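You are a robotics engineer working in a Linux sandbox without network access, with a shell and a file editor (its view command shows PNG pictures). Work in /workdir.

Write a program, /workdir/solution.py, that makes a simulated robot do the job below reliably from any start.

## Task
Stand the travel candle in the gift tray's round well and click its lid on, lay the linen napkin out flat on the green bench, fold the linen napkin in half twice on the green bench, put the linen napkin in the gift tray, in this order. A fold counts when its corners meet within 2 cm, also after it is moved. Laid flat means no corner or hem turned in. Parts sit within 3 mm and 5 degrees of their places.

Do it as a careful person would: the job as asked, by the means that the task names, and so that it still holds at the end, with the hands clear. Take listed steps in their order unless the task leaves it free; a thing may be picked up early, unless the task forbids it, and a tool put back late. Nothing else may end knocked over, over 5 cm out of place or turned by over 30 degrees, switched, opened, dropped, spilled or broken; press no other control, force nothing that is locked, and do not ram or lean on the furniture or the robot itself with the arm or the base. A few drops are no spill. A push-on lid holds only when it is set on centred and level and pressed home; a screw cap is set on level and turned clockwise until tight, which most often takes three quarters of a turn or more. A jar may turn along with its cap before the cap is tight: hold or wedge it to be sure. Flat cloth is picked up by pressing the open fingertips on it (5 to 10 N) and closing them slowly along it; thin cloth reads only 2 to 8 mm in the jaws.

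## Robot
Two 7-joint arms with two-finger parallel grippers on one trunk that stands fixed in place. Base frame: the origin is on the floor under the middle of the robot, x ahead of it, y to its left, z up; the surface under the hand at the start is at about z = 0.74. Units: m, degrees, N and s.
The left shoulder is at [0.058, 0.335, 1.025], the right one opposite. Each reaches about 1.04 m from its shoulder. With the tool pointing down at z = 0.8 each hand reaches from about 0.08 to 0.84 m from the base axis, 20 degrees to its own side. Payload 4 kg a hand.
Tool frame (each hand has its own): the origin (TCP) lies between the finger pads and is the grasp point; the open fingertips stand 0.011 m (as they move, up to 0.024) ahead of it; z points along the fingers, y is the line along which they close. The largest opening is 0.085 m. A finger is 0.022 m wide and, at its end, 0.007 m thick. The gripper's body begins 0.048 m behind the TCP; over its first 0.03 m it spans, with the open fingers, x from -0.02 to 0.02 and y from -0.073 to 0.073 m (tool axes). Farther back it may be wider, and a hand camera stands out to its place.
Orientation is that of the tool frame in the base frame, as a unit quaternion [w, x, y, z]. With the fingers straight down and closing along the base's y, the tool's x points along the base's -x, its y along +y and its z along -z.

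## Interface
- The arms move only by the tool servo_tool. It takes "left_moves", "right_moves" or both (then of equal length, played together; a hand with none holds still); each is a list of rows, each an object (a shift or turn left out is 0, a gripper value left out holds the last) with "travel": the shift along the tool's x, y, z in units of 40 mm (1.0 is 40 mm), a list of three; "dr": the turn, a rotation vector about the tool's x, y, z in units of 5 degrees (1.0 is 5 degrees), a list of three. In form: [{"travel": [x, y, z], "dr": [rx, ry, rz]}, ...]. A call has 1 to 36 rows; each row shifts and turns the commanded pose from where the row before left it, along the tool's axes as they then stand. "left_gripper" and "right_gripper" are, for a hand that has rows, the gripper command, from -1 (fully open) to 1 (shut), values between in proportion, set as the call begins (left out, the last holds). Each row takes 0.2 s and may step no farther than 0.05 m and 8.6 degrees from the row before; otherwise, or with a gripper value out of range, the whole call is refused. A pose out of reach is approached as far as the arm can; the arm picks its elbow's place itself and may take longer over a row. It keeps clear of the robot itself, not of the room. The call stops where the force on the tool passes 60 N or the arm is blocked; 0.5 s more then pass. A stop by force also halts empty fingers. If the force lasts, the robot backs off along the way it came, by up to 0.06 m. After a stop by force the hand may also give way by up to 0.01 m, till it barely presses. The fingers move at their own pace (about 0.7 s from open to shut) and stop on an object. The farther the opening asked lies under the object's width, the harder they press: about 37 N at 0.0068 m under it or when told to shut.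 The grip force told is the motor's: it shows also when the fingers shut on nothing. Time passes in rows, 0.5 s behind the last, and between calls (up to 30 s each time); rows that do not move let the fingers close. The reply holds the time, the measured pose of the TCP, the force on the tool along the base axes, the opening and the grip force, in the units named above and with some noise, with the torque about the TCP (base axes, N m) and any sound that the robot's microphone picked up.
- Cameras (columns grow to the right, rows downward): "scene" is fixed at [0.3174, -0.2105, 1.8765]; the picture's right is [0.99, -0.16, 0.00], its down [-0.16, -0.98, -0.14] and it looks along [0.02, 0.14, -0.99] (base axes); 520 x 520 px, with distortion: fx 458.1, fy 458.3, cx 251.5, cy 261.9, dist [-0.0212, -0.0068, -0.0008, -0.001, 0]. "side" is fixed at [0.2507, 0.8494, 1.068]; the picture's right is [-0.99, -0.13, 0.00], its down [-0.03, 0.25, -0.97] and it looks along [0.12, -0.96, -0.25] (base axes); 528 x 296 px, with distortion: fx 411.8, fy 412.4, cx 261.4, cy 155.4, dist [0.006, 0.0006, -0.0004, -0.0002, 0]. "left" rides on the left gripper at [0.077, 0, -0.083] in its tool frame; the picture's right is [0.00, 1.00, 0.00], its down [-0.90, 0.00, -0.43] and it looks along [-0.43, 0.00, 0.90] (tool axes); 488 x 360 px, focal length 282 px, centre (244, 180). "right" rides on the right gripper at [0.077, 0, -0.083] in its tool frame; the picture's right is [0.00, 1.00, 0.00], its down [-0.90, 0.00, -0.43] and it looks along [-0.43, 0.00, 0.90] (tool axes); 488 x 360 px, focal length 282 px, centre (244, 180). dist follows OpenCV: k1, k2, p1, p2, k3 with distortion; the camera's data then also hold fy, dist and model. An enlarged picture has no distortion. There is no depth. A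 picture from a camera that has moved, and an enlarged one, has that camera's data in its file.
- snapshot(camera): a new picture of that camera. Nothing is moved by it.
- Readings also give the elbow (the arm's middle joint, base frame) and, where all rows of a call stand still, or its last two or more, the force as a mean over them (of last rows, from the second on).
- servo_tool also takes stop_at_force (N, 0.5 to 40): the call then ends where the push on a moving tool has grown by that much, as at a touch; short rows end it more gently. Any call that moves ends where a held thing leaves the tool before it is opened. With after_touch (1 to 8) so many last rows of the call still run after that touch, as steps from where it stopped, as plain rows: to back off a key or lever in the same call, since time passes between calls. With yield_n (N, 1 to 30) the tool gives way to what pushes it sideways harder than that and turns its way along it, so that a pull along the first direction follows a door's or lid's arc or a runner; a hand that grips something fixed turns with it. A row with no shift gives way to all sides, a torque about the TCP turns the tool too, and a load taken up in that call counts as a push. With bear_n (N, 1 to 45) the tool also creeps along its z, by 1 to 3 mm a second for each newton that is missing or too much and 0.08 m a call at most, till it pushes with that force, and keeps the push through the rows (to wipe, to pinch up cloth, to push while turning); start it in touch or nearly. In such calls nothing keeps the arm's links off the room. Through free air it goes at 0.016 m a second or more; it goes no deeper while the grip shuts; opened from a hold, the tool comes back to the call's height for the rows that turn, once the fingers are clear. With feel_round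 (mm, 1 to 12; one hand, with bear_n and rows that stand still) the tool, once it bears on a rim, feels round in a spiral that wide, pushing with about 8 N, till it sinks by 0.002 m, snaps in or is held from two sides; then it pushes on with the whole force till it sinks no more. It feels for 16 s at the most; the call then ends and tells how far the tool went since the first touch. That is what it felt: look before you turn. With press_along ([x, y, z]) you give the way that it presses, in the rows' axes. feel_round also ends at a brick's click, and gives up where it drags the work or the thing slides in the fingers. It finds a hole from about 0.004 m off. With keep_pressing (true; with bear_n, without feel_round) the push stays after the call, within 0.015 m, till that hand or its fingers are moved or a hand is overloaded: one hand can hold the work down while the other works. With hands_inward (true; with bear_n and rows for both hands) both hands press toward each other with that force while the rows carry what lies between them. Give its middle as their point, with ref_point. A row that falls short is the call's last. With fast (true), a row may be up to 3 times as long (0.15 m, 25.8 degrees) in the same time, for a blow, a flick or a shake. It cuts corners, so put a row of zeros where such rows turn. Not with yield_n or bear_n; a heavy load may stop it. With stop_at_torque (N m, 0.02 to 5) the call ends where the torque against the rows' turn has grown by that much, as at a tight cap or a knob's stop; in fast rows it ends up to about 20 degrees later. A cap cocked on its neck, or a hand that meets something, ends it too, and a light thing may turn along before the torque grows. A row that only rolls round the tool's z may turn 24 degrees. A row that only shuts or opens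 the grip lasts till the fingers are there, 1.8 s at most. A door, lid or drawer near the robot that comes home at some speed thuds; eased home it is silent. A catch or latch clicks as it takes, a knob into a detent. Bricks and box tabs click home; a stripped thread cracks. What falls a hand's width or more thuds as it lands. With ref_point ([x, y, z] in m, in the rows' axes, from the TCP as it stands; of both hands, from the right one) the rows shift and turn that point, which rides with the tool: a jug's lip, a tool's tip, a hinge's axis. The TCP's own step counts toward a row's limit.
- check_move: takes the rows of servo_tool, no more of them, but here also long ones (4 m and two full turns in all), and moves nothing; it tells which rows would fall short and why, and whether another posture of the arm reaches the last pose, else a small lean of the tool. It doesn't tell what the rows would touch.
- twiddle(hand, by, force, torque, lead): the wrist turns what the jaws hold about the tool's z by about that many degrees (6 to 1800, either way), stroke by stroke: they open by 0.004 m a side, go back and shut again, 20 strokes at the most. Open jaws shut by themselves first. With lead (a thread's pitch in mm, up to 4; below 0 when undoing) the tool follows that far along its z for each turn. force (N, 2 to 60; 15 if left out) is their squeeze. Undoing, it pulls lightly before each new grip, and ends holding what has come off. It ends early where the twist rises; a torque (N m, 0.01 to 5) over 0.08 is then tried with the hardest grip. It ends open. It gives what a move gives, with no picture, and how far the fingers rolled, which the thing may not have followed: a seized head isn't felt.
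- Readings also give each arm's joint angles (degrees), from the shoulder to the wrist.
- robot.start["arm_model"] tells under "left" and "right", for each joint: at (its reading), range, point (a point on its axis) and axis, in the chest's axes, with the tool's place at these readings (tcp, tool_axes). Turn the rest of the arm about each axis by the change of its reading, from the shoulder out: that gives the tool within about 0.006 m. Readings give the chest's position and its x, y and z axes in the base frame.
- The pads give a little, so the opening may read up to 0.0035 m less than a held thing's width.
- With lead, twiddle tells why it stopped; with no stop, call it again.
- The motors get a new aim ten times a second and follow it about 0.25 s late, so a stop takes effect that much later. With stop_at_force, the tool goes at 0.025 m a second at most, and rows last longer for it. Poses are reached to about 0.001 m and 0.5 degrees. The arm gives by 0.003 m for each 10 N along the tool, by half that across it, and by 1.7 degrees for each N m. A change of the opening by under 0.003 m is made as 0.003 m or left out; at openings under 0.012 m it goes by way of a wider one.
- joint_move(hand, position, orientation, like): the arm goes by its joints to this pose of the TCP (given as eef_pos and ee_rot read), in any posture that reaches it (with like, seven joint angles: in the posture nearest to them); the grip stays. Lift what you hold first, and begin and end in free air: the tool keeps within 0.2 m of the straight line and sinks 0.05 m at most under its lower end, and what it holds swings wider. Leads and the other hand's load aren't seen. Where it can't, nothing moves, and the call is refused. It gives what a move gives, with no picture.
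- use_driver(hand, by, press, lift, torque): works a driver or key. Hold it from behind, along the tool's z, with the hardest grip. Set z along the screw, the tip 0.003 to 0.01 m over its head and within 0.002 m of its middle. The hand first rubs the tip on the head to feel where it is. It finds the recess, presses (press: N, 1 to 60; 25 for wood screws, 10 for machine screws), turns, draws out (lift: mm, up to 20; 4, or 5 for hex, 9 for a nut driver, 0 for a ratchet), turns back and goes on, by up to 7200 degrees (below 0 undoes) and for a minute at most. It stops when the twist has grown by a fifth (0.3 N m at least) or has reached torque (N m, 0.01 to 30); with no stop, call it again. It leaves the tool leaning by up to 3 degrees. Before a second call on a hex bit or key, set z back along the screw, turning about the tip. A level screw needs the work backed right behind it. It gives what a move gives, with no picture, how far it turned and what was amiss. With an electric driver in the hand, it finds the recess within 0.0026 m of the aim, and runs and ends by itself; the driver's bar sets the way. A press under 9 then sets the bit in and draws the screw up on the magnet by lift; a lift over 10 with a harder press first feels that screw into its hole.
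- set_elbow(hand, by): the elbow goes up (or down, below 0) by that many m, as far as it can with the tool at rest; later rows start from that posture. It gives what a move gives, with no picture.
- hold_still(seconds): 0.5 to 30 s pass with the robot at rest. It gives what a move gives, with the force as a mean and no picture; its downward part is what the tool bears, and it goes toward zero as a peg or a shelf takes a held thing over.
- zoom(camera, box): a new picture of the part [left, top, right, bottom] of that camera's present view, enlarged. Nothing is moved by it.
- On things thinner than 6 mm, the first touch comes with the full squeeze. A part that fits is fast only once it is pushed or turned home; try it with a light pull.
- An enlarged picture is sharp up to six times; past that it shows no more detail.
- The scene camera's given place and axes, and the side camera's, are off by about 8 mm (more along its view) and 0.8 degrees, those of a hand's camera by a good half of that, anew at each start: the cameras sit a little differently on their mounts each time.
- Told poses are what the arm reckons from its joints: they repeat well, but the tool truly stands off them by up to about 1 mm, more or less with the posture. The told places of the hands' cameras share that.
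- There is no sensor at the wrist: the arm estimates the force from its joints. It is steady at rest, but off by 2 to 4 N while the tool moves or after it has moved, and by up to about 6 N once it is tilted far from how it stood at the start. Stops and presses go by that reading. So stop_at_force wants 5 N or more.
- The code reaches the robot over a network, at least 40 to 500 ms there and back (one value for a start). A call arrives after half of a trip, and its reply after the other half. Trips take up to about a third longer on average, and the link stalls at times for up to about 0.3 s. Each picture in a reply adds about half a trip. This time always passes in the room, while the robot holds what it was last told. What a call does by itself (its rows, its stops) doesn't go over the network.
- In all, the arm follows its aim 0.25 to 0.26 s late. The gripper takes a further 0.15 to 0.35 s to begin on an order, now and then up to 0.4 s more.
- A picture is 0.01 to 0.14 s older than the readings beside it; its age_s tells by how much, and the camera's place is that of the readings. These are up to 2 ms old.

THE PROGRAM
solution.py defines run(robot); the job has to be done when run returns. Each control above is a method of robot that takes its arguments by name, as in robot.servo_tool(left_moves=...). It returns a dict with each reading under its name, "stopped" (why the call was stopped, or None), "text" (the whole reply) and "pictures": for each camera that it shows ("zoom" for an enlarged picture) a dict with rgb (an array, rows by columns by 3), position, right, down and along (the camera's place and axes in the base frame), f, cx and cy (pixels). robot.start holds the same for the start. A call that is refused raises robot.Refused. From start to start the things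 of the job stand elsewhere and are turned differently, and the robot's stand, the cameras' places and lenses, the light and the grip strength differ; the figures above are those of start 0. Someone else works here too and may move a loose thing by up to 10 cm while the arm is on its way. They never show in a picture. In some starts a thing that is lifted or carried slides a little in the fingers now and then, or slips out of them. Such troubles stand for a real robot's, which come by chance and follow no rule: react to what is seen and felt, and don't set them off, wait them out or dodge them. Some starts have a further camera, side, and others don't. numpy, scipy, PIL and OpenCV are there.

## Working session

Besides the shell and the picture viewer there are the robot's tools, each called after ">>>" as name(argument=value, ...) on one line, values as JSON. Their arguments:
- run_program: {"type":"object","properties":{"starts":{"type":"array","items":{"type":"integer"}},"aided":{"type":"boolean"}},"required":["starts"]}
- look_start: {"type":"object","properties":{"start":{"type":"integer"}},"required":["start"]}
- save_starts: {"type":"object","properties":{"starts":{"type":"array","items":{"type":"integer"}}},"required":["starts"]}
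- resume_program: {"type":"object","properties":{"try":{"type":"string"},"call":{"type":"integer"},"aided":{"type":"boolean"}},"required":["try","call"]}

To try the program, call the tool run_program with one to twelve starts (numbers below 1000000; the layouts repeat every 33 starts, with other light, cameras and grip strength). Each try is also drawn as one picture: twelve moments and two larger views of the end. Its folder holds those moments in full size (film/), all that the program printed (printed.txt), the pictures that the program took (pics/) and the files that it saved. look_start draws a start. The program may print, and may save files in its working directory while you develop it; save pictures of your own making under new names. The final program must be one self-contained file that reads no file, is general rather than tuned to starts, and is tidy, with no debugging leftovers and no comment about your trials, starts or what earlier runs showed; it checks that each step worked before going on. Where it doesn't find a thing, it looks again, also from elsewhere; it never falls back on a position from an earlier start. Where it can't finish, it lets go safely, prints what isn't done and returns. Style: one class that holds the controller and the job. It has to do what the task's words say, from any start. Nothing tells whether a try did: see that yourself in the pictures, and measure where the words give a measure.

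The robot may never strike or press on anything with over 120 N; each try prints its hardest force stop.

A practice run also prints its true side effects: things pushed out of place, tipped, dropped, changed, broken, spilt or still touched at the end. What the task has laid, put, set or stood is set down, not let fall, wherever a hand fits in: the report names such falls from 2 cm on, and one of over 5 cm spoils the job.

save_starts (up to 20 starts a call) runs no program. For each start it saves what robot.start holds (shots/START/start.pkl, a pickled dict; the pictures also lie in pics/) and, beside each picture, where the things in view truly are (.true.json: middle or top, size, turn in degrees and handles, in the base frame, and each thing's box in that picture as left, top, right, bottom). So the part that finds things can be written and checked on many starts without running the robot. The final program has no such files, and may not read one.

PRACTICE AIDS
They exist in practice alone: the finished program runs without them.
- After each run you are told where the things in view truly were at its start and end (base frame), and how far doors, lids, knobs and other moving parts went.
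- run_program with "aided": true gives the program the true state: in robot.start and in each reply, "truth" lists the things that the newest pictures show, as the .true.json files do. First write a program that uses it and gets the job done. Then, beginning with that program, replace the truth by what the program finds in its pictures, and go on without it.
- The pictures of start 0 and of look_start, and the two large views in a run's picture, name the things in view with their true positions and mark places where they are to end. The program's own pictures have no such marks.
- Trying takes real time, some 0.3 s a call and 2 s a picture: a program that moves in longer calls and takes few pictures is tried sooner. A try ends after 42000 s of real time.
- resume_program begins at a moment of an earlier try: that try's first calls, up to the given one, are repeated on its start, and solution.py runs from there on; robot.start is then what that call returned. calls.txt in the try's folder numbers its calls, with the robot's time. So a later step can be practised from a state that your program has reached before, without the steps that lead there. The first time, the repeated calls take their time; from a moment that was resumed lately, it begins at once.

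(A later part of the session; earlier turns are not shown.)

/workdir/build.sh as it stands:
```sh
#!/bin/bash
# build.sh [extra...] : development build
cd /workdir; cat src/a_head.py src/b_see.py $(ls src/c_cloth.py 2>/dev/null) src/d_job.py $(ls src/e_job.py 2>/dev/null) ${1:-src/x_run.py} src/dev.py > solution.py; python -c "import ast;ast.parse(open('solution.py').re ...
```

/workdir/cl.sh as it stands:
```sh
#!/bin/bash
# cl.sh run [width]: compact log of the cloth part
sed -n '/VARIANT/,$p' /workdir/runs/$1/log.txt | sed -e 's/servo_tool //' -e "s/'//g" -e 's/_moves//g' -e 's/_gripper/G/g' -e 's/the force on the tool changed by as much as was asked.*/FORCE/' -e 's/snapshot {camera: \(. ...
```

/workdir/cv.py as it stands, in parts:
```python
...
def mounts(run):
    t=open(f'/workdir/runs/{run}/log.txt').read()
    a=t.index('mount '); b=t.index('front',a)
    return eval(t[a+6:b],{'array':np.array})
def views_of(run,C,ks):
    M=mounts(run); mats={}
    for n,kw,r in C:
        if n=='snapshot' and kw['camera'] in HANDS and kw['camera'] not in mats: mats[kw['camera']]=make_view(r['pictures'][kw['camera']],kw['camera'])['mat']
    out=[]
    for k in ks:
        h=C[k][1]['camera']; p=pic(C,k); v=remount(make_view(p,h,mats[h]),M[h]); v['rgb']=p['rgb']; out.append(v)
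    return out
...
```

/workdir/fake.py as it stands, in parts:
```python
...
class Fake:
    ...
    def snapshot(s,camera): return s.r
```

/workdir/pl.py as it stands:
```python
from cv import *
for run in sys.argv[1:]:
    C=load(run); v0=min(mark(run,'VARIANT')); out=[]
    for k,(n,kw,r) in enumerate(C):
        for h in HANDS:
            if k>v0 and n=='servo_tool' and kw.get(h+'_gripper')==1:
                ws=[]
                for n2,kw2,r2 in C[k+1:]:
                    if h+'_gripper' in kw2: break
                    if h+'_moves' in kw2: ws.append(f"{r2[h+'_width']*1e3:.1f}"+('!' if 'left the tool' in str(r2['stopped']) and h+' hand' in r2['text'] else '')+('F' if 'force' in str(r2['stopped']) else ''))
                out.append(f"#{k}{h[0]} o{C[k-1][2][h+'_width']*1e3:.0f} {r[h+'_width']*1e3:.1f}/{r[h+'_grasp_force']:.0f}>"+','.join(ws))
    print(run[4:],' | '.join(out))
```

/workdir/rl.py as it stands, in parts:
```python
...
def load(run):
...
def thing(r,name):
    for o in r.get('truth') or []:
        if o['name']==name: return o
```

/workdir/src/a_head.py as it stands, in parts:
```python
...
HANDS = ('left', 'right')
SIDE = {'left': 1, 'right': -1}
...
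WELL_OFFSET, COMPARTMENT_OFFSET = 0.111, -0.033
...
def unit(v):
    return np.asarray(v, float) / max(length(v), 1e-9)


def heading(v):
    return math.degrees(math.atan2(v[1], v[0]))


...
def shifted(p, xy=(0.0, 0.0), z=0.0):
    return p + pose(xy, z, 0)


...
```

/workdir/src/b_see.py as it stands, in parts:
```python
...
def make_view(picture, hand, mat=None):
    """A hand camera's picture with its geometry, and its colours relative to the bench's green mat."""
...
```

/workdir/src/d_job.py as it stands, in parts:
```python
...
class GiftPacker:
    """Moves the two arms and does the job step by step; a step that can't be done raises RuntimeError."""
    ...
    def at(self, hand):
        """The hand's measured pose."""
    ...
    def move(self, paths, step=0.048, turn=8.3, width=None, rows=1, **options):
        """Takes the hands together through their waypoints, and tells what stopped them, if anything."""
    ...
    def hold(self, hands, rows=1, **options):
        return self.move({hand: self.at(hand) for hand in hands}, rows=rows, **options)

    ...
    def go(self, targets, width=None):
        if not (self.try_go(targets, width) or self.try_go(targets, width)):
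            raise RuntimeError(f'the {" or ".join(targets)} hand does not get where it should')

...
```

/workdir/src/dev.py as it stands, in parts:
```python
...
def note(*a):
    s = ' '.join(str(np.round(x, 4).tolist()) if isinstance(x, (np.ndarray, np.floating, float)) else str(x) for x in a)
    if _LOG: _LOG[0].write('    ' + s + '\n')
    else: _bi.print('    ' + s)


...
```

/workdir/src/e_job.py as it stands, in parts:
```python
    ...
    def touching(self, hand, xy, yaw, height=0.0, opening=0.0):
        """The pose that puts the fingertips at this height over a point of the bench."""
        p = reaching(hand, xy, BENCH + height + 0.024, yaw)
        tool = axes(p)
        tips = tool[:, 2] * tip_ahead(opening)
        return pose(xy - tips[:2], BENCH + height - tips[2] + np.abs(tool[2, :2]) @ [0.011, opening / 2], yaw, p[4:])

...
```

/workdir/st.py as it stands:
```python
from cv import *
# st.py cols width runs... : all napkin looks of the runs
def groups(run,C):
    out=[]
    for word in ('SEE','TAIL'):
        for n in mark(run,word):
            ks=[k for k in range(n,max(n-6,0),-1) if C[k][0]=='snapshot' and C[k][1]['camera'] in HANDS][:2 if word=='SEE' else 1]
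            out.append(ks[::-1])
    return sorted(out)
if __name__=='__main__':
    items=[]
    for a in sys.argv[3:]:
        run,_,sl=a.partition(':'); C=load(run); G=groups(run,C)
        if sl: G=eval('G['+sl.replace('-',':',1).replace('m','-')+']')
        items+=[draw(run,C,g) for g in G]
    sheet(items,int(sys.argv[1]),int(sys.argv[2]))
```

```bash
cd /workdir; for s in 0 2 4 6 10 14 16 22 24 28 30; do echo "== $s"; sed -n '/VARIANT/,$p' runs/009_start$s/log.txt | awk '/^#/{n=$1} /^    (VARIANT|EMPTY|STATE|half|FETCH|BLOCKED|way|FLAT|FOLD|Runtime)/{sub(/^ +/,""); printf "%s %s; ", n, substr($0,1,40)}'; echo; done; python pl.py 009_start{0,2,4,6,10,14,16,22,24,28,30}
```

```text
== 0
 VARIANT press False diag True; #124 STATE 1.3266 [0.2125, 0.1395] 0.0631; #126 BLOCKED; #126 EMPTY pair; #133 STATE 1.544 [0.1732, 0.1786] 0.0724; #135 BLOCKED; #135 EMPTY pair; #142 STATE 1.5256 [0.1707, 0.1792] 0.075; #144 BLOCKED; #144 EMPTY pair; #152 STATE 1.4444 [0.1756, 0.1816] 0.0682; #154 BLOCKED; #154 EMPTY pair; #162 STATE 1.6617 [0.1727, 0.1789] 0.0737; #164 BLOCKED; #164 EMPTY pair; #172 STATE 1.5581 [0.172, 0.1849] 0.0782; #174 BLOCKED; #174 EMPTY pair; #182 STATE 1.8085 [0.1736, 0.1787] 0.0764; #184 BLOCKED; #184 EMPTY pair; #191 STATE 1.5953 [0.1728, 0.1803] 0.073; #193 BLOCKED; #193 EMPTY pair; 
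== 2
 VARIANT press True diag True; #174 STATE 1.6323 [0.2557, 0.1551] 0.0612; #178 way 1 turn 72.024; #180 half 0.0721; #191 STATE 2.1967 [0.2138, 0.2675] 0.077; #195 way 1 turn -37.051; #197 half 0.0907; #207 STATE 2.8298 [0.3088, 0.2505] 0.0352; #212 EMPTY pair; #219 STATE 2.4979 [0.3103, 0.2533] 0.0401; #224 way 1 turn 89.1599; #226 half 0.1407; 
== 4
 VARIANT press True diag False; #95 STATE 1.5839 [0.2396, 0.1638] 0.0534; #100 way 1 turn 71.2763; #102 half 0.0875; #112 STATE 1.3752 [0.2231, 0.3062] 0.0487; #117 way 1 turn 8.3144; #119 half 0.1263; #129 STATE 2.5092 [0.2384, 0.3316] 0.0468; #134 EMPTY pair; #141 STATE 2.2331 [0.2337, 0.3292] 0.0518; #146 way 1 turn -18.1779; #148 half 0.1368; #158 STATE 2.4571 [0.341, 0.2032] 0.0933; #163 way 1 turn -96.815; #165 half 0.1257; #175 STATE 2.7931 [0.1674, 0.3157] 0.0374; #180 way 1 turn 1.3606; #182 half 0.1454; #193 STATE 2.4096 [0.1922, 0.3248] 0.0559; #198 way 1 turn 1.8572; #200 half 0.121; 
== 6
 VARIANT press False diag True; #105 STATE 1.6829 [0.2024, 0.1509] 0.0656; #110 way 1 turn 28.1711; #112 half 0.0677; #122 STATE 2.0869 [0.2782, 0.2003] 0.0524; #126 way 1 turn -12.7835; #129 half 0.2117; #147 STATE 3.5909 [0.3533, 0.3991] 0.126; #148 FETCH [0.8774984098127515, 0.61564625963; #150 BLOCKED; #158 STATE 3.5306 [0.3646, 0.3935] 0.1289; #159 FETCH [0.8694686782051592, 0.60588830851; #161 BLOCKED; #168 STATE 3.5739 [0.3785, 0.3935] 0.1384; #169 FETCH [0.8523618925728511, 0.58625665748; #171 BLOCKED; #179 STATE 3.7167 [0.3735, 0.4003] 0.1381; #180 FETCH [0.8420732956155585, 0.57551553380; #182 BLOCKED; #189 STATE 3.3693 [0.3669, 0.4048] 0.1348; #192 BLOCKED; #192 EMPTY pair; #200 STATE 3.3809 [0.3664, 0.4066] 0.1339; #203 BLOCKED; #203 EMPTY pair; 
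== 10
 VARIANT press True diag True; #100 STATE 1.1181 [0.2195, 0.1339] 0.0728; #105 way 1 turn 32.1202; #107 half 0.0847; #117 STATE 1.8963 [0.2658, 0.2538] 0.0863; #122 EMPTY pair; #129 STATE 1.9141 [0.2715, 0.2325] 0.0739; #134 way 1 turn -15.3731; #136 half 0.0891; #146 STATE 2.2847 [0.2564, 0.284] 0.06; #151 EMPTY pair; #158 STATE 1.9305 [0.2569, 0.279] 0.0715; #163 way 1 turn -31.9108; #165 half 0.0827; #175 STATE 2.1998 [0.2718, 0.2774] 0.0796; #180 way 1 turn -33.8115; #182 half 0.122; #192 STATE 2.2709 [0.2503, 0.3125] 0.0814; #197 way 1 turn 6.5748; #199 half 0.1429; 
== 14
 VARIANT press True diag True; #101 STATE 1.9167 [0.2444, 0.1521] 0.0428; #101 FETCH [0.7385381298356104, 0.90283830131; #113 STATE 1.8825 [0.2158, 0.2766] 0.0891; #118 way 1 turn 48.5286; #120 half 0.0986; #130 STATE 2.3118 [0.2995, 0.3103] 0.087; #135 EMPTY pair; #142 STATE 2.15 [0.2929, 0.3103] 0.0889; #147 way 1 turn -12.7498; #150 half 0.2119; #164 STATE 3.7393 [0.3281, 0.4108] 0.1372; #165 FETCH [0.914974302083325, 0.717209590653; #167 BLOCKED; #175 STATE 3.5582 [0.3275, 0.4094] 0.1374; #176 FETCH [0.9145397067181806, 0.71609278914; #178 BLOCKED; #186 STATE 3.5157 [0.3276, 0.4175] 0.1421; #187 FETCH [0.9144591222855781, 0.71603200126; #189 BLOCKED; 
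== 16
 VARIANT press True diag False; #95 STATE 2.0791 [0.1588, 0.2177] 0.0739; #100 way 1 turn 15.1609; #102 half 0.1523; #112 STATE 3.4129 [0.2935, 0.3267] 0.1037; #116 EMPTY pair; #122 STATE 2.8412 [0.2834, 0.3352] 0.0996; #126 way -1 turn -20.1009; #128 half 0.1555; #140 STATE 3.4167 [0.2895, 0.3379] 0.0284; #145 EMPTY pair; #152 STATE 3.2242 [0.2938, 0.3385] 0.0232; #157 way 1 turn -3.1008; #159 half 0.157; #170 STATE 2.6195 [0.3261, 0.3382] 0.0286; #174 EMPTY pair; #181 STATE 3.2394 [0.3333, 0.3353] 0.0289; #185 way -1 turn -87.6993; #189 half 0.1459; #201 STATE 3.1569 [0.323, 0.3374] 0.0289; #206 EMPTY pair; 
== 22
 VARIANT press False diag True; #95 STATE 1.4741 [0.2081, 0.1601] 0.0487; #95 FETCH [0.6517024750905983, 0.91110247354; #107 STATE 1.6374 [0.2595, 0.1976] 0.096; #112 way 1 turn 42.4374; #114 half 0.117; #124 STATE 3.6544 [0.3007, 0.3268] 0.0606; #129 EMPTY pair; #136 STATE 2.7026 [0.2986, 0.326] 0.0627; #141 way -1 turn -22.5884; #143 half 0.1374; #154 STATE 3.4504 [0.3336, 0.331] 0.0359; #159 EMPTY pair; #166 STATE 3.3488 [0.3321, 0.3335] 0.0338; #171 way 1 turn -2.2477; #173 half 0.1315; #183 STATE 3.3659 [0.3362, 0.3365] 0.0496; #188 EMPTY pair; #195 STATE 2.9842 [0.3366, 0.3337] 0.0438; #200 way -1 turn -3.8486; #202 half 0.1407; 
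== 24
 VARIANT press False diag False; #95 STATE 1.2562 [0.2334, 0.1618] 0.0534; #100 way 1 turn -3.6618; #102 half 0.0953; #112 STATE 2.1389 [0.3254, 0.2904] 0.0787; #117 EMPTY pair; #124 STATE 2.0085 [0.3194, 0.2964] 0.0833; #129 way 1 turn 69.6552; #131 half 0.133; #141 STATE 3.1576 [0.2952, 0.3341] 0.02; #146 way -1 turn 5.6696; #148 half 0.1557; #169 STATE 3.7142 [0.3755, 0.6355] 0.1545; #170 FETCH [0.852736839271731, 0.652292371921; #172 BLOCKED; #179 STATE 3.7645 [0.4264, 0.5622] 0.2196; #180 FETCH [0.8522655389113576, 0.65456550299; #182 BLOCKED; #190 STATE 2.608 [0.3898, 0.6306] 0.1568; #193 BLOCKED; #193 EMPTY pair; #201 STATE 3.7852 [0.4374, 0.5527] 0.2316; #202 FETCH [0.841517041849624, 0.641919831184; #204 BLOCKED; 
== 28
 VARIANT press False diag False; #123 STATE 1.2262 [0.2403, 0.1458] 0.0616; #123 FETCH [0.8769593064311075, 0.91288935069; #139 STATE 2.2579 [0.2645, 0.1991] 0.0927; #141 BLOCKED; #141 EMPTY pair; #149 STATE 1.8793 [0.2652, 0.2014] 0.0914; #153 way 1 turn 84.3139; #159 half 0.213; #173 STATE 3.7541 [0.343, 0.3464] 0.0736; #174 FETCH [0.8892685300210664, 0.74782132503; #176 BLOCKED; #183 STATE 3.5083 [0.3394, 0.3455] 0.0717; #184 FETCH [0.890342785137535, 0.753243053281; #186 BLOCKED; #194 STATE 3.5053 [0.3283, 0.3513] 0.067; #195 FETCH [0.8934689876147194, 0.75769958498; #197 BLOCKED; #204 STATE 3.3836 [0.3282, 0.3458] 0.0642; #205 FETCH [0.8992285770389581, 0.76492865429; #207 BLOCKED; #215 STATE 3.5957 [0.3233, 0.3472] 0.0615; #216 FETCH [0.9023776925218294, 0.76771791865; #218 BLOCKED; 
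== 30
 VARIANT press False diag False; #79 STATE 1.3702 [0.2414, 0.1402] 0.0668; #79 FETCH [0.7500555691905036, 0.92484193994; #91 STATE 1.5442 [0.2306, 0.14] 0.0474; #95 way 1 turn 38.0126; #97 half 0.1121; #107 STATE 3.8686 [0.248, 0.3332] 0.0308; #110 EMPTY pair; #117 STATE 3.6475 [0.2455, 0.3362] 0.0305; #122 way -1 turn 3.4697; #124 half 0.1571; #135 STATE 3.6393 [0.3017, 0.3385] 0.0228; #140 EMPTY pair; #147 STATE 3.5861 [0.3039, 0.3377] 0.0211; #152 way 1 turn -1.2748; #154 half 0.1578; #164 FLAT [0.3104, 0.3367, 0.3104, 0.3367]; #169 EMPTY fold1; 
start0 
start2 #178l o40 2.7/10>2.5,2.5F,2.5 | #178r o41 5.5/6>2.7,2.5F,3.2 | #195l o40 2.5/3>2.0,2.0F,2.0 | #195r o41 2.0/30>2.0,2.0F,2.0 | #212l o32 1.5/5> | #212r o32 0.0/1> | #224l o53 1.5/7>1.3,0.0!,0.0 | #224r o53 2.5/8>1.5,1.5,1.5
start4 #100l o40 3.6/9>3.6,3.2F,2.9 | #100r o40 7.6/27>2.9,2.5F,2.5 | #117l o40 5.0/7>2.2,2.2F,2.2 | #117r o39 3.2/8>3.2,3.2F,3.2 | #134l o40 0.0/26> | #134r o41 2.2/32> | #146l o53 1.4/3>1.4,0.7!,0.7 | #146r o53 4.0/5>2.2,2.2,2.2 | #163l o41 2.5/14>2.5,2.5F,2.5 | #163r o40 2.9/5>2.5,2.5F,2.5 | #180l o32 2.5/32>2.5,2.5F,2.5,2.5 | #180r o32 4.7/6>2.5,2.5F,2.5,2.5 | #198l o40 2.9/32>2.5,2.5F,2.5 | #198r o44 2.2/32>1.4,1.4F,1.4
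start6 #110l o41 2.4/41>4.0,2.4F,2.4 | #110r o40 2.4/16>2.9,2.4F,1.9 | #126l o40 1.6/6>0.4!,0.4,0.4,0.4 | #126r o40 2.9/8>2.4,2.4,2.4,2.9
start10 #105l o40 7.3/20>2.5,2.5F,2.0 | #105r o41 3.5/23>3.2,3.5F,3.5 | #122l o40 4.5/24> | #122r o40 0.0/20> | #134l o53 6.5/15>3.5,3.5F,3.5 | #134r o53 12.0/21>2.5,2.5F,2.5 | #151l o40 0.0/20> | #151r o40 3.5/9> | #163l o53 2.0/24>2.0,2.0F,2.0 | #163r o53 8.0/18>4.0,3.5F,3.5 | #180l o40 2.5/4>2.5,2.5F,2.5 | #180r o40 4.5/5>2.0,2.0F,2.0 | #197l o41 10.0/23>3.5,3.5F,3.5 | #197r o41 3.5/6>2.5,2.5F,2.5
start14 #105l o51 3.2/16>3.2 | #118l o41 1.6/38>1.6,1.6F,1.6 | #118r o40 5.9/12>1.9,1.9F,1.9 | #135l o40 0.0/3> | #135r o40 2.4/10> | #147l o53 2.7/8>0.0!,0.0,0.0,0.0 | #147r o53 4.9/7>1.9,1.9,1.9,1.9
start16 #100l o40 2.0/8>2.0,2.4F,2.4 | #100r o40 2.0/37>2.0,2.0F,2.0 | #116l o32 0.0/30> | #116r o32 0.0/30> | #126l o45 2.0/37>2.0,2.0F,1.5,2.0,2.0 | #126r o44 3.6/4>2.0,2.0F,2.0,2.0,2.0 | #145l o32 6.8/37> | #145r o32 0.0/30> | #157l o43 2.4/3>2.0,2.0F,2.0,2.0 | #157r o45 2.0/14>2.0,2.0F,2.0,2.0 | #174l o32 0.0/30> | #174r o32 0.3/4> | #185l o45 2.0/27>2.0,2.0,2.0,2.0F,2.0,2.0,2.0 | #185r o44 2.0/37>2.0,2.0,2.0,2.0F,2.0,2.0,2.0 | #206l o32 1.2/36> | #206r o32 0.0/30>
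start22 #99l o51 5.9/7>3.1 | #112l o41 2.0/36>2.0,2.0F,2.0 | #112r o41 2.5/36>2.5,2.5F,2.5 | #129l o32 0.0/29> | #129r o32 2.0/4> | #141l o44 2.0/8>2.0,2.0F,2.0,2.0 | #141r o44 2.5/6>2.0,2.0F,2.0,2.0 | #159l o32 1.7/35> | #159r o32 0.0/2> | #171l o45 2.0/33>2.0,2.0F,2.0 | #171r o45 3.6/5>1.7,1.7F,1.7 | #188l o32 0.0/29> | #188r o32 2.0/6> | #200l o45 1.1/36>1.1,0.0F,0.0,0.0 | #200r o45 2.0/36>2.0,2.0F,2.0,2.0
start24 #100l o40 2.5/28>2.0,2.0F,2.0 | #100r o40 6.0/10>4.5,3.5F,3.5 | #117l o41 0.0/22> | #117r o41 4.0/3> | #129l o52 2.7/7>2.5,2.5F,2.5 | #129r o53 2.0/5>2.0,2.0F,2.0 | #146l o32 1.5/8>1.3,1.3F,1.3,0.0! | #146r o32 1.5/28>1.5,1.5F,1.5,1.5
start28 #127l o51 9.5/35>4.9 | #153l o53 4.9/4>0.0!,0.0,0.0,0.0,0.0,0.0,0.0 | #153r o52 8.7/27>4.9,4.6,4.6,4.6,4.6,4.6,4.9
start30 #83l o51 5.6/16>4.3 | #95l o41 2.8/6>2.5,2.5F,2.5 | #95r o40 10.9/23>9.6,1.9F,1.9 | #110l o32 0.0/20> | #110r o32 1.9/4> | #122l o54 1.9/24>1.9,1.9F,1.9,1.9 | #122r o45 2.5/4>2.5,2.5F,2.5,2.5 | #140l o32 1.9/4> | #140r o32 0.0/20> | #152l o45 2.5/7>2.5,2.5F,2.5 | #152r o44 2.5/9>2.5,2.5F,2.5 | #169l o32 0.0/18> | #169r o32 0.0/20>
```

```bash
cd /workdir; python st.py 6 320 009_start16 009_start30 009_start10 009_start4
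```

```text
(no output)
```

View /workdir/v/m.png

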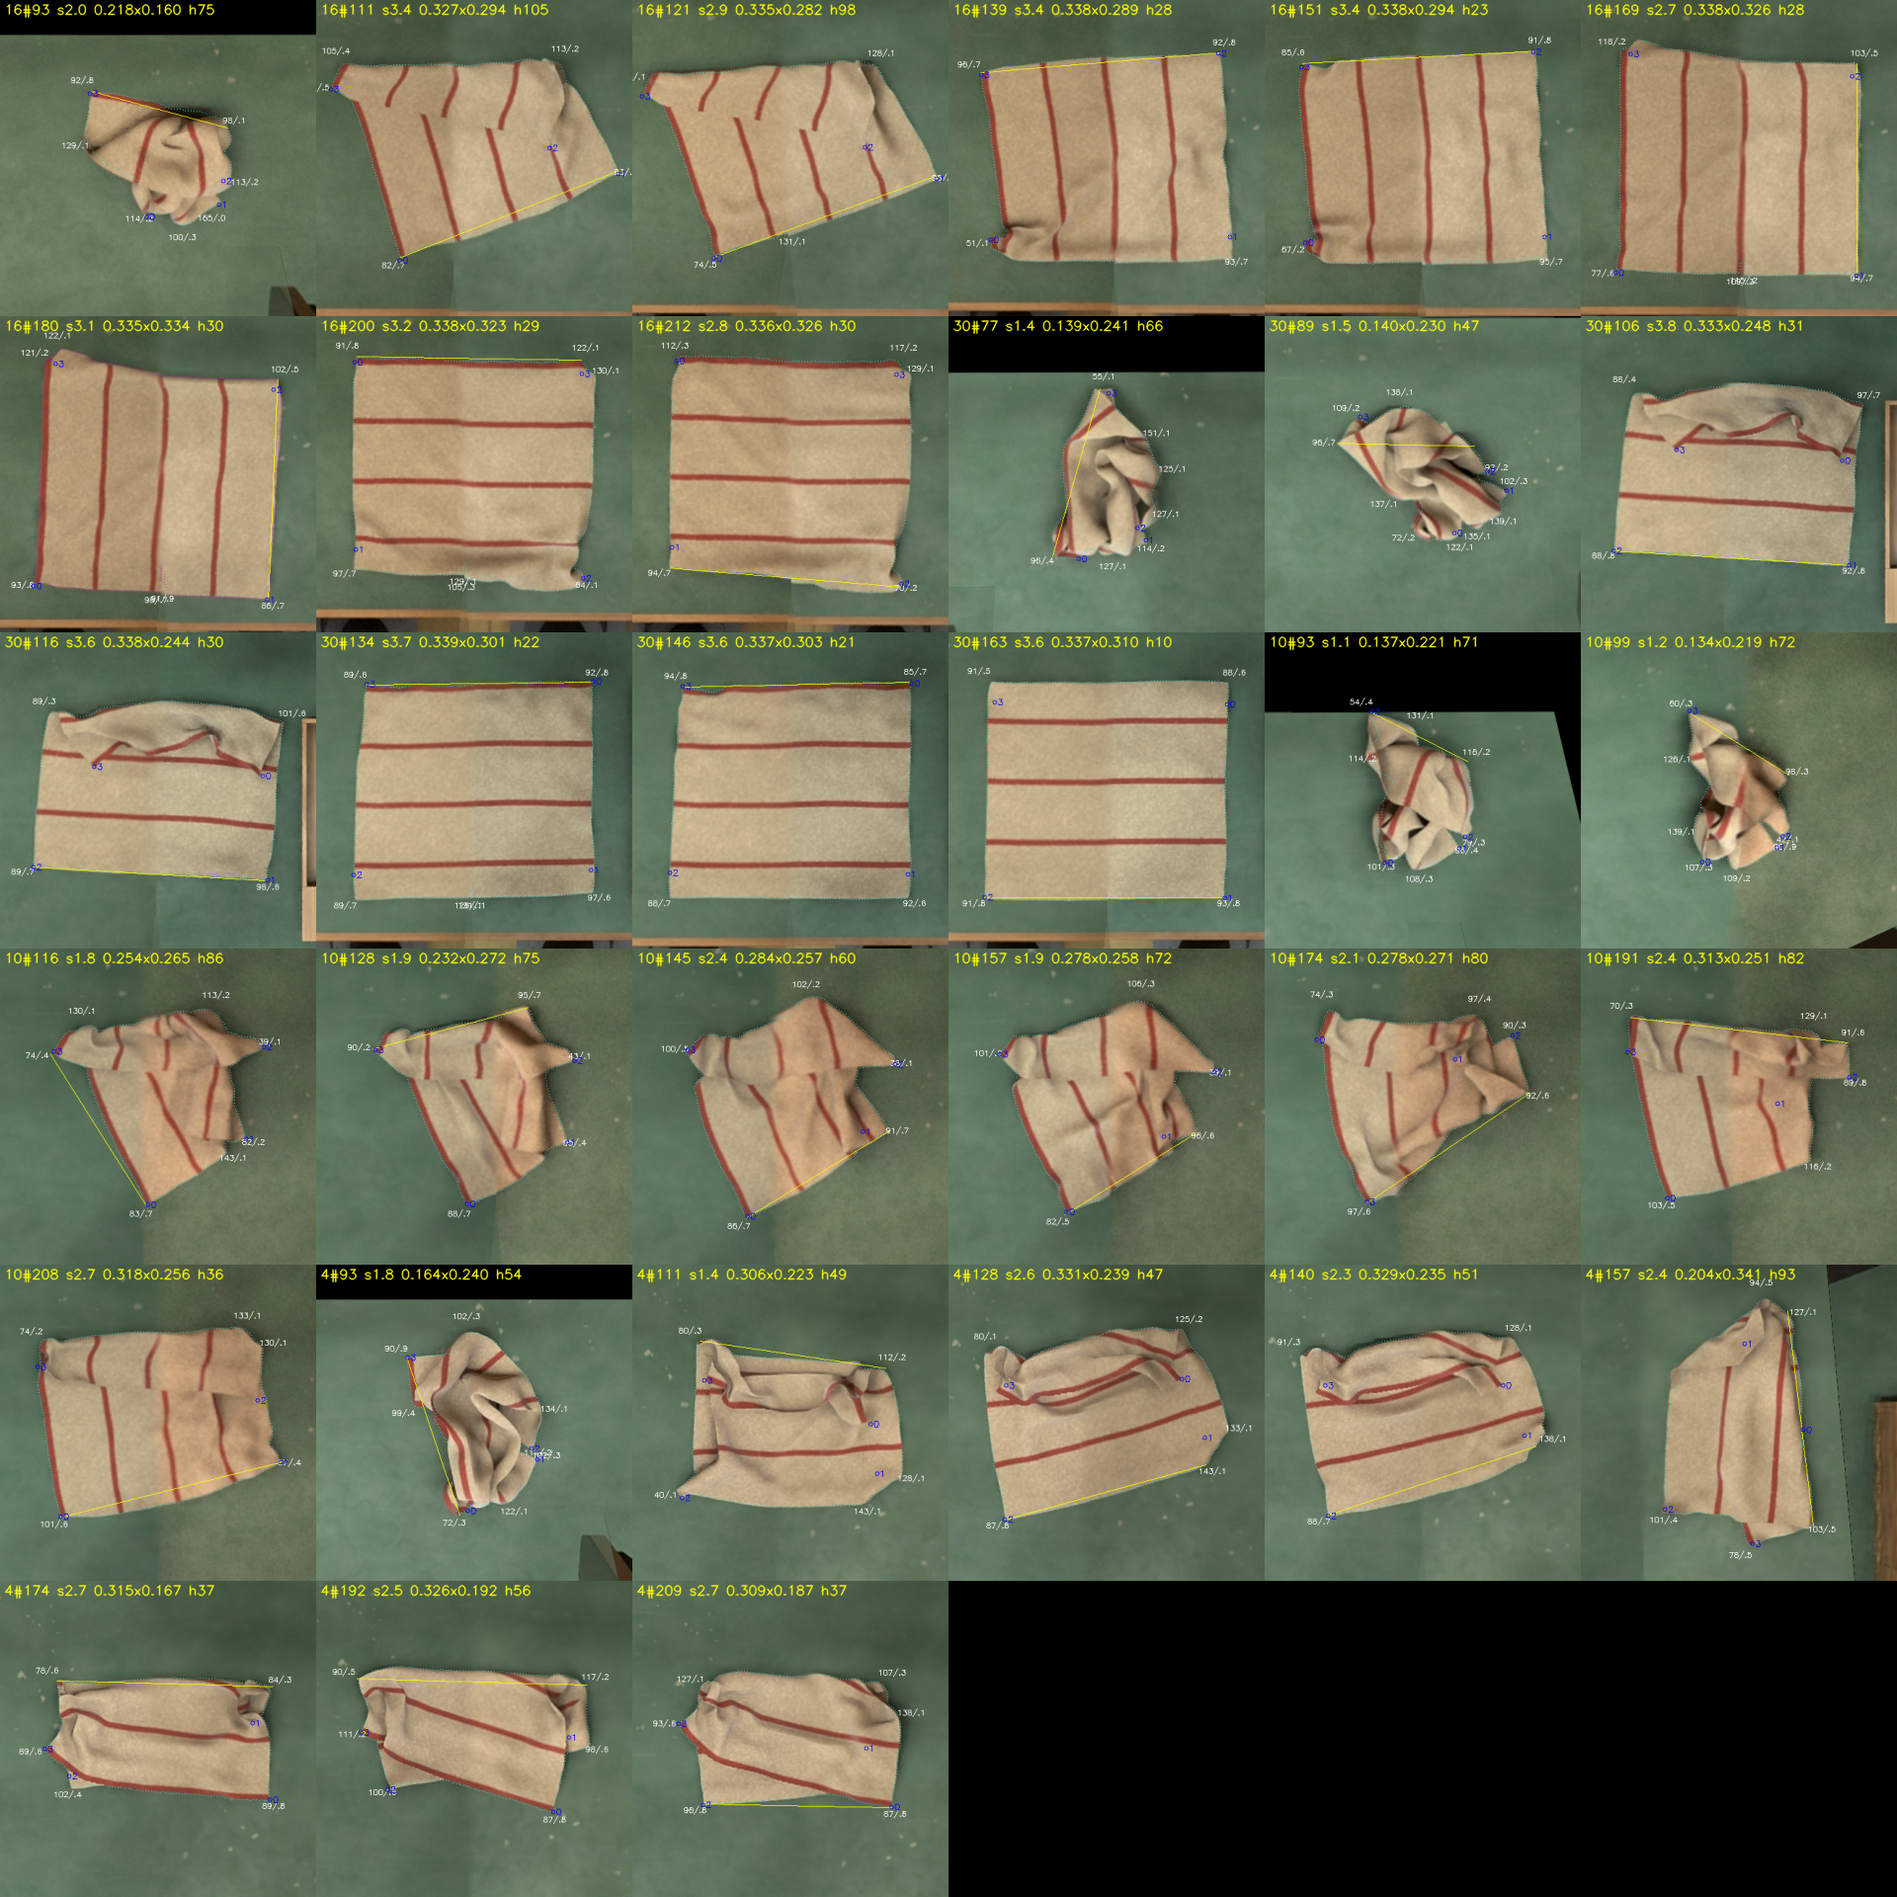

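```bash
cd /workdir; cat rl.py lib.py | head -60; python - <<'E'
from cv import *
for run,ks in (('009_start30',(106,134,163)),('009_start16',(139,169,200))):
    C=load(run); print(list(C[0][2]['pictures']))
    for k in ks:
        T=thing(C[k][2],'linen napkin'); print(k,T)
    print([k for k in C[163][2] if k!='truth'])
E
./cl.sh 009_start0 330 | sed -n 1,16p; ./cl.sh 009_start14 300 | awk '/#165/,/#169/'
```

```text
import pickle, cv2, numpy as np
def load(run):
    out=[]
    with open(f'runs/{run}/calls.pkl','rb') as f:
        while True:
            try: n,kw,r=pickle.load(f)
            except EOFError: break
            for p in r.get('pictures',{}).values(): p['rgb']=cv2.imdecode(p['rgb'],1)
            out.append((n,kw,r))
    return out
def thing(r,name):
    for o in r.get('truth') or []:
        if o['name']==name: return o
import time,pickle,json,glob,sys,os
for f in ('a_head','b_see','c_cloth'):
    if os.path.exists(f'/workdir/src/{f}.py'): exec(open(f'/workdir/src/{f}.py').read())
from rl import *
np.set_printoptions(precision=3,suppress=True,linewidth=200)
def TT(s): return {o['name']:o for o in json.load(open(f'/workdir/shots/{s%33}/pics/000_scene.true.json'))['things'] if 'top' in o or o['name']!='gift tray'}
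['scene', 'right', 'left', 'side']
106 {'name': 'linen napkin', 'centre': [0.622, -0.026, 0.744], 'corners': [[0.474, -0.173, 0.741], [0.699, -0.193, 0.741], [0.711, 0.13, 0.747], [0.494, 0.156, 0.745]], 'top_z': 0.768, 'own_corners': [[0.62, -0.163, 0.758], [0.474, -0.173, 0.741], [0.494, 0.156, 0.745], [0.635, 0.068, 0.742]], 'lies_open': 0.67}
134 {'name': 'linen napkin', 'centre': [0.545, -0.004, 0.742], 'corners': [[0.406, 0.166, 0.749], [0.412, -0.168, 0.741], [0.707, -0.168, 0.745], [0.703, 0.148, 0.741]], 'top_z': 0.752, 'own_corners': [[0.707, -0.168, 0.745], [0.444, -0.165, 0.741], [0.437, 0.166, 0.741], [0.703, 0.148, 0.741]], 'lies_open': 0.88}
163 {'name': 'linen napkin', 'centre': [0.567, 0.003, 0.742], 'corners': [[0.405, 0.174, 0.741], [0.404, -0.161, 0.741], [0.705, -0.167, 0.743], [0.705, 0.167, 0.751]], 'top_z': 0.754, 'own_corners': [[0.674, -0.164, 0.741], [0.404, -0.161, 0.741], [0.405, 0.174, 0.741], [0.677, 0.16, 0.741]], 'lies_open': 0.9}
['stopped', 'text', 'taken', 'pictures']
['scene', 'right', 'left', 'side']
139 {'name': 'linen napkin', 'centre': [0.594, 0.006, 0.742], 'corners': [[0.483, 0.17, 0.744], [0.471, -0.164, 0.741], [0.76, -0.147, 0.741], [0.73, 0.184, 0.741]], 'top_z': 0.757, 'own_corners': [[0.5, 0.171, 0.741], [0.504, -0.163, 0.741], [0.76, -0.147, 0.741], [0.73, 0.184, 0.741]], 'lies_open': 0.83}
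169 {'name': 'linen napkin', 'centre': [0.617, 0.004, 0.742], 'corners': [[0.459, 0.175, 0.741], [0.455, -0.161, 0.741], [0.748, -0.157, 0.741], [0.765, 0.169, 0.741]], 'top_z': 0.756, 'own_corners': [[0.459, 0.175, 0.741], [0.455, -0.161, 0.741], [0.733, -0.155, 0.741], [0.764, 0.154, 0.741]], 'lies_open': 0.9}
200 {'name': 'linen napkin', 'centre': [0.595, -0.011, 0.743], 'corners': [[0.463, 0.154, 0.741], [0.445, -0.158, 0.744], [0.756, -0.165, 0.743], [0.757, 0.152, 0.745]], 'top_z': 0.764, 'own_corners': [[0.757, 0.152, 0.745], [0.496, 0.15, 0.742], [0.456, -0.167, 0.741], [0.741, -0.165, 0.741]], 'lies_open': 0.89}
['stopped', 'text', 'time_s', 'left_eef_pos', 'left_ee_rot', 'left_wrist_force', 'left_mean force', 'left_moment', 'left_width', 'left_grasp_force', 'left_joint angles', 'left_elbow', 'right_eef_pos', 'right_ee_rot', 'right_wrist_force', 'right_mean force', 'right_moment', 'right_width', 'right_grasp_force', 'right_joint angles', 'right_elbow', "left joints allow a turn about the tool's z of", "right joints allow a turn about the tool's z of", 'chest position', 'chest axes', 'pictures']
    VARIANT press False diag True
#114 {R: 2} real 3 t=211.2 | r [0.3376,-0.4365,0.8904] F[0.7,1.3,-0.1] w0.0 g28.1
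#115 joint_move {hand: R,position: [0.4,-0.38,1.0],} real 23 t=219.3 | r [0.3999,-0.3802,0.9999] F[0.5,0.7,1.8] w0.0 g28.6
#116 joint_move {hand: L,position: [0.528,0.4,1.07],} real 28 t=228.9 | l [0.5276,0.3998,1.0701] F[-1.2,0.8,0.2] w0.0853 g0.1
#117 snap l 1
#118 joint_move {hand: L,position: [0.528,0.2,1.07],} real 7 t=231.5 | l [0.528,0.1999,1.0702] F[-0.8,1.0,0.0] w0.0853 g0.2
#119 snap l 1
    SEE
#120 joint_move {hand: L,position: [0.583,0.295,1.06],} real 10 t=235.8 | l [0.5833,0.2949,1.0604] F[-0.7,0.1,-0.3] w0.0853 g0.0
#121 joint_move {hand: R,position: [0.583,-0.005,1.06],} real 16 t=241.7 | r [0.5833,-0.0047,1.0601] F[0.3,-0.4,0.9] w0.0 g28.2
#122 {L: 1,R: 1,LG: -1.0,RG: -1.0} real 3 t=243.0 | l [0.5826,0.2949,1.0594] F[0.2,0.1,0.9] w0.0853 g0.0 | r [0.5825,-0.0049,1.0599] F[-0.1,-0.5,0.4] w0.0853 g0.1
#123 snap l 1
#124 snap r 1
    SEE
    STATE 1.3266 [0.2125,0.1395] 0.0631
#125 joint_move {hand: L,position: [0.651,0.211,0.89],} real 15 t=250.9 | l [0.6507,0.2117,0.8898] F[-0.1,0.6,1.4] w0.0853 g0.1
#165 joint_move {hand: L,position: [0.4,0.38,1.0],} real 13 t=383.1 | l [0.4,0.3802,1.0001] F[0.4,-0.6,-0.6] w0.0848 g0.1
    FETCH [0.914974302083325,0.7172095906534096]
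#166 joint_move {hand: R,position: [0.729,-0.468,0.89],} real 16 t=391.1 | r [0.7287,-0.4682,0.8903] F[-1.6,1.3,0.1] w0.0848 g0.0
#167 {R: 3,RG: -0.176} real 4 t=392.6 | r [0.7348,-0.4736,0.7804] F[3.2,-3.6,15.1] w0.0529 g5.8
    BLOCKED
#168 {R: 1,RG: -0.176} real 3 t=393.6 | r [0.7349,-0.4737,0.7802] F[2.9,-3.6,14.7] w0.0529 g7.0
#169 {R: 3} real 6 t=395.8 | r [0.7313,-0.4705,0.8764] F[-0.3,0.4,-0.8] w0.05 g0.1
```

```bash
cd /workdir; ./cl.sh 009_start0 420 | awk '/^#125/,/^#128/'; ./cl.sh 009_start0 420 | awk '/^#134/,/^#137/'; ./cl.sh 009_start28 420 | awk '/^#140/,/^#143/'; python - <<'E'
from cv import *
import glob
for d in sorted(glob.glob('runs/00[5-9]_start*')):
    run=d[5:]
    try: C=load(run)
    except Exception as e: continue
    best=[]
    for n,kw,r in C:
        T=thing(r,'linen napkin')
        if T and T['lies_open']>0.6 and T['top_z']<0.79:
            c=np.array(T['own_corners']); best.append(np.linalg.norm(c-np.roll(c,1,0),axis=1).max())
    if best: print(run,np.round(sorted(set(np.round(best,3)))[-4:],3))
E
```

```text
#125 joint_move {hand: L,position: [0.651,0.211,0.89],} real 15 t=250.9 | l [0.6507,0.2117,0.8898] F[-0.1,0.6,1.4] w0.0853 g0.1
#126 {L: 16,R: 16,LG: 0.059,RG: 0.059} real 14 t=254.9 | l [0.6511,0.2172,0.7641] F[6.8,4.6,4.3] w0.0407 g1.1 | r [0.6021,0.1148,0.7763] F[-4.9,-7.5,15.6] w0.0407 g0.1
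    BLOCKED
    EMPTY pair
#127 {L: 1,R: 1,LG: 0.059,RG: 0.059} real 8 t=255.8 | l [0.6507,0.2172,0.7645] F[4.2,7.4,-4.6] w0.0405 g0.3 | r [0.6021,0.115,0.7764] F[-3.6,-5.5,10.7] w0.0407 g0.0
#128 {L: 3,R: 3} real 9 t=257.1 | l [0.6508,0.2217,0.8867] F[13.0,11.2,-9.5] w0.04 g0.2 | r [0.612,0.1268,0.9014] F[-13.3,-10.9,9.2] w0.0405 g0.0
#134 joint_move {hand: L,position: [0.643,0.209,0.89],} real 14 t=279.0 | l [0.6432,0.209,0.8892] F[-0.6,0.4,0.7] w0.0853 g0.1
#135 {L: 20,R: 20,LG: -0.224,RG: -0.224} real 11 t=283.9 | l [0.6419,0.2194,0.7616] F[-2.1,12.2,-1.8] w0.0528 g0.8 | r [0.6128,0.1145,0.7784] F[-0.2,-11.1,13.9] w0.0524 g0.1
    BLOCKED
    EMPTY pair
#136 {L: 1,R: 1,LG: -0.224,RG: -0.224} real 10 t=285.2 | l [0.6419,0.2192,0.7619] F[-1.1,11.8,-1.0] w0.0519 g2.0 | r [0.6125,0.1144,0.7785] F[-0.8,-11.2,13.5] w0.0524 g0.1
#137 {L: 3,R: 3} real 26 t=289.2 | l [0.6435,0.2192,0.8596] F[-2.0,15.3,-1.1] w0.0517 g0.1 | r [0.6154,0.1171,0.8798] F[1.4,-14.0,3.3] w0.0524 g0.0 || L hand out of reach,approached as far as the arm can: row 3 (row 3: the arm would meet the other arm; short by 0.033 m and 0.0 degrees)
#140 joint_move {hand: L,position: [0.816,0.155,0.89],} real 7 t=245.5 | l [0.8156,0.1539,0.8901] F[2.3,-1.7,0.7] w0.0851 g0.0
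#141 {L: 15,R: 15,LG: 0.059,RG: 0.059} real 14 t=250.5 | l [0.8178,0.1542,0.7738] F[1.6,-2.9,2.1] w0.0403 g0.0 | r [0.6165,0.1448,0.7709] F[0.5,-0.2,1.9] w0.0399 g0.1
    BLOCKED
    EMPTY pair
#142 {L: 1,R: 1,LG: 0.059,RG: 0.059} real 6 t=251.4 | l [0.8161,0.1548,0.7708] F[2.3,-5.1,0.1] w0.0403 g0.1 | r [0.6157,0.1433,0.7683] F[0.1,-0.3,0.4] w0.0399 g0.4
#143 {L: 3,R: 3} real 6 t=252.6 | l [0.8156,0.1551,0.8897] F[1.4,-4.2,0.2] w0.0403 g0.1 | r [0.616,0.1434,0.8894] F[0.7,-0.4,-0.3] w0.0399 g0.1
008_start2 [0.316 0.317 0.318 0.323]
009_start10 [0.316 0.317]
009_start16 [0.334 0.335 0.336 0.338]
009_start2 [0.291 0.295 0.296 0.297]
009_start22 [0.324 0.327 0.331 0.332]
009_start24 [0.326 0.327 0.328 0.329]
009_start30 [0.331 0.332 0.334 0.335]
009_start4 [0.293 0.296 0.301 0.302]
```

```bash
cd /workdir; ./cl.sh 009_start30 200 | awk '/^#155/,/^#170/'; grep -A1 ' mount' runs/009_start30/log.txt | head -3; grep 'well' runs/009_start30/log.txt | tail -1
cat > src/x_exp.py <<'E'


def resumed(robot, run):
    import json
    job = GiftPacker(robot)
    S = STATE[run]
    job.mount = {h: np.array(S['mount'][h]) for h in HANDS}
    job.mat = {h: np.array(S['mat'][h]) for h in HANDS}
    job.front, job.well = S['front'], np.array(S['well'])
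    job.tray_axis = np.array(S['axis'])
    job.compartment = job.well + (COMPARTMENT_OFFSET - WELL_OFFSET) * job.tray_axis
    job.now = robot.hold_still(seconds=0.5)
    robot.parts = False
    note('mount', job.mount, 'front', job.front)
    note('VARIANT')
    return job


def corners(robot):
    robot.snapshot(camera='scene')
    c = np.array(robot.thing('linen napkin')['own_corners'])[:, :2]
    return np.array(sorted(c, key=lambda p: (heading(p - c.mean(0)) - 90) % 360))


def shots(robot, tag, hands=HANDS):
    for h in hands:
        robot.zoom(camera=h, box=[122, 130, 366, 310])
    note('SHOT', tag)
E
cat > state.py <<'E'
from cv import *
S={}
for run in sys.argv[1:]:
    C=load(run); t=open(f'runs/{run}/log.txt').read()
    mats={}
    for n,kw,r in C:
        if n=='snapshot' and kw['camera'] in HANDS and kw['camera'] not in mats: mats[kw['camera']]=make_view(r['pictures'][kw['camera']],kw['camera'])['mat'].tolist()
    front=float(t[t.index('front',t.index('mount '))+6:].split()[0])
    well=eval([l for l in t.split('\n') if ' well ' in l and ' at ' in l][-1].split('well')[1])
    tr=[o for n,kw,r in C for o in r.get('truth') or [] if o['name']=='gift tray' and 'top' in o][-1]
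    ax=unit(np.array(well)-np.array(tr['top'][:2] if not np.isscalar(tr['top']) else tr['centre'][:2]))
    S[run]={'mount':{h:m.tolist() for h,m in mounts(run).items()},'mat':mats,'front':front,'well':well,'axis':ax.tolist()}
open('src/x_state.py','w').write('\n\nSTATE = '+repr(S)+'\n')
print({k:(v['front'],v['well'],v['axis']) for k,v in S.items()})
E
python state.py 009_start30 009_start16 009_start22
```

```text
#155 snap s 4 nap [[0.307,-0.17,1.051],[0.309,-0.157,0.787],[0.302,0.174,0.784],[0.306,0.167,1.052]] open 0.07 top 1.083
#156 {L: 18,R: 18} real 56 t=365.7 | l [0.6908,0.1579,0.7692] F[0.5,0.6,1.6] w0.0025 g6.5 | r [0.689,-0.1597,0.7694] F[-0.3,1.2,-0.9] w0.0025 g8.6
#157 snap s 5 nap [[0.676,-0.167,0.74],[0.404,-0.161,0.741],[0.405,0.174,0.741],[0.677,0.16,0.741]] open 0.88 top 0.761
#158 {L: 1,R: 1,LG: -0.129,RG: -0.129} real 18 t=368.1 | l [0.6908,0.1582,0.769] F[0.6,1.2,1.4] w0.0484 g0.0 | r [0.6888,-0.16,0.7683] F[-0.2,0.9,-0.8] w0.0484 g0.0
#159 {L: 3,R: 3} real 6 t=370.3 | l [0.6902,0.1578,0.8891] F[0.8,0.3,1.0] w0.0484 g0.1 | r [0.6888,-0.1599,0.8882] F[-1.2,-0.4,-0.9] w0.0484 g0.0
#160 joint_move {hand: L,position: [0.555,0.15,1.06],} real 5 t=372.4 | l [0.5547,0.1501,1.0597] F[-0.4,0.4,1.9] w0.0484 g0.0
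#161 joint_move {hand: R,position: [0.555,-0.15,1.06],} real 5 t=374.5 | r [0.555,-0.1506,1.0593] F[-0.3,0.9,0.2] w0.0484 g0.0
#162 {L: 1,R: 1,LG: -1.0,RG: -1.0} real 5 t=376.8 | l [0.5543,0.1497,1.0613] F[-0.9,1.0,1.3] w0.0853 g0.2 | r [0.5544,-0.1491,1.0603] F[-0.7,0.6,0.2] w0.0853 g0.0
#163 snap l 2
#164 snap r 2
    SEE
    FLAT [0.3104,0.3367,0.3104,0.3367]
#165 joint_move {hand: L,position: [0.43,0.164,0.89],} real 8 t=381.2 | l [0.43,0.1645,0.89] F[0.6,1.0,1.9] w0.0853 g0.0
#166 joint_move {hand: R,position: [0.431,-0.152,0.89],} real 7 t=384.1 | r [0.4317,-0.1523,0.8905] F[-0.9,0.0,0.1] w0.0853 g0.1
#167 {L: 3,R: 3,LG: 0.247,RG: 0.247} real 6 t=386.1 | l [0.4298,0.1642,0.7691] F[-0.7,0.6,1.3] w0.0325 g0.1 | r [0.4303,-0.1526,0.7687] F[-1.3,0.2,0.1] w0.0316 g0.1
#168 {L: 5,R: 5,bear_n: 8} real 11 t=387.9 | l [0.4296,0.1642,0.7646] F[-0.7,0.8,7.2] w0.0325 g0.2 | r [0.4311,-0.1524,0.7648] F[-3.2,-0.9,6.9] w0.0319 g0.4
#169 {L: 2,R: 2,bear_n: 8,LG: 1.0,RG: 1.0} real 15 t=389.8 | l [0.43,0.1638,0.7651] F[-0.2,0.1,8.0] w0.0 g18.3 | r [0.4319,-0.152,0.7653] F[-1.4,0.7,6.1] w0.0 g20.1
    EMPTY fold1
    mount {'left': array([ 0.00244708, -0.0035429 , -0.0075715 , -0.00557123,  0.00115765,
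        0.00288711]), 'right': array([ 0.00350862, -0.00188573,  0.00016479,  0.00085986, -0.00174426,
    lid at [0.4403, -0.3337, 0.79] well [0.4388, -0.3337]
{'009_start30': (0.36, [0.4388, -0.3337], [-0.9999587955776508, 0.009077838228009567]), '009_start16': (0.412, [0.4881, -0.4869], [-0.9999128436893374, -0.013202462842319343]), '009_start22': (0.356, [0.4372, -0.3345], [-0.9999940383152708, 0.0034530180881052206])}
```

```bash
cd /workdir; cat > src/x_e1.py <<'E'


def run(robot):
    job = resumed(robot, '009_start30')
    c = corners(robot)
    op = 0.046
    # A: closing along x, cameras outside
    spots = {h: c[i] + [0.0075 + 0.0035 + op / 2, -SIDE[h] * 0.008] for i, h in enumerate(HANDS)}
    yaw = {h: SIDE[h] * 270 for h in HANDS}
    def to(*steps, **kw):
        job.move({h: [job.touching(h, spots[h] + [dx, SIDE[h] * dy], yaw[h], z) for dx, dy, z in steps] for h in HANDS}, 0.02, **kw)
    job.go({h: job.touching(h, spots[h], yaw[h], 0.006, op) for h in HANDS}, op)
    job.hold(HANDS, 5, bear_n=8); shots(robot, 'A pressed', ['left'])
    job.hold(HANDS, 2, bear_n=8, width=0); shots(robot, 'A closed')
    to((0, 0, 0.05)); shots(robot, 'A lifted')
    to((-0.05, 0, 0.05), (-0.08, 0, 0.02)); shots(robot, 'A pulled')
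    to((-0.07, 0, 0.002)); shots(robot, 'A down')
    job.hold(HANDS, 4, bear_n=6)
    job.move({h: shifted(job.at(h), (-0.015, 0)) for h in HANDS}, rows=4, bear_n=6, width=op); shots(robot, 'A open')
    to((-0.085, 0, 0.08)); shots(robot, 'A off')
    c = corners(robot)
    # C: closing along y
    spots = {h: c[i] + [0.006, -SIDE[h] * (0.0075 + 0.0035 + op / 2)] for i, h in enumerate(HANDS)}
    yaw = {h: SIDE[h] * 180 for h in HANDS}
    job.go({h: job.touching(h, spots[h], yaw[h], 0.006, op) for h in HANDS}, op)
    job.hold(HANDS, 5, bear_n=8); shots(robot, 'C pressed', ['left'])
    job.hold(HANDS, 2, bear_n=8, width=0); shots(robot, 'C closed')
    to((0.01, 0, 0.05)); shots(robot, 'C lifted')
    to((0.13, 0, 0.13), (0.16, 0, 0.13)); shots(robot, 'C apex'); robot.snapshot(camera='scene'); robot.snapshot(camera='side')
    to((0.27, 0, 0.04), (0.30, 0, 0.01)); shots(robot, 'C down'); robot.snapshot(camera='scene')
    job.hold(HANDS, width=op); shots(robot, 'C open')
    to((0.30, 0, 0.1)); shots(robot, 'C off'); robot.snapshot(camera='scene')
E
cat src/x_state.py src/x_exp.py src/x_e1.py > /tmp/x.py; ./build.sh /tmp/x.py
```

```text
(no output)
```

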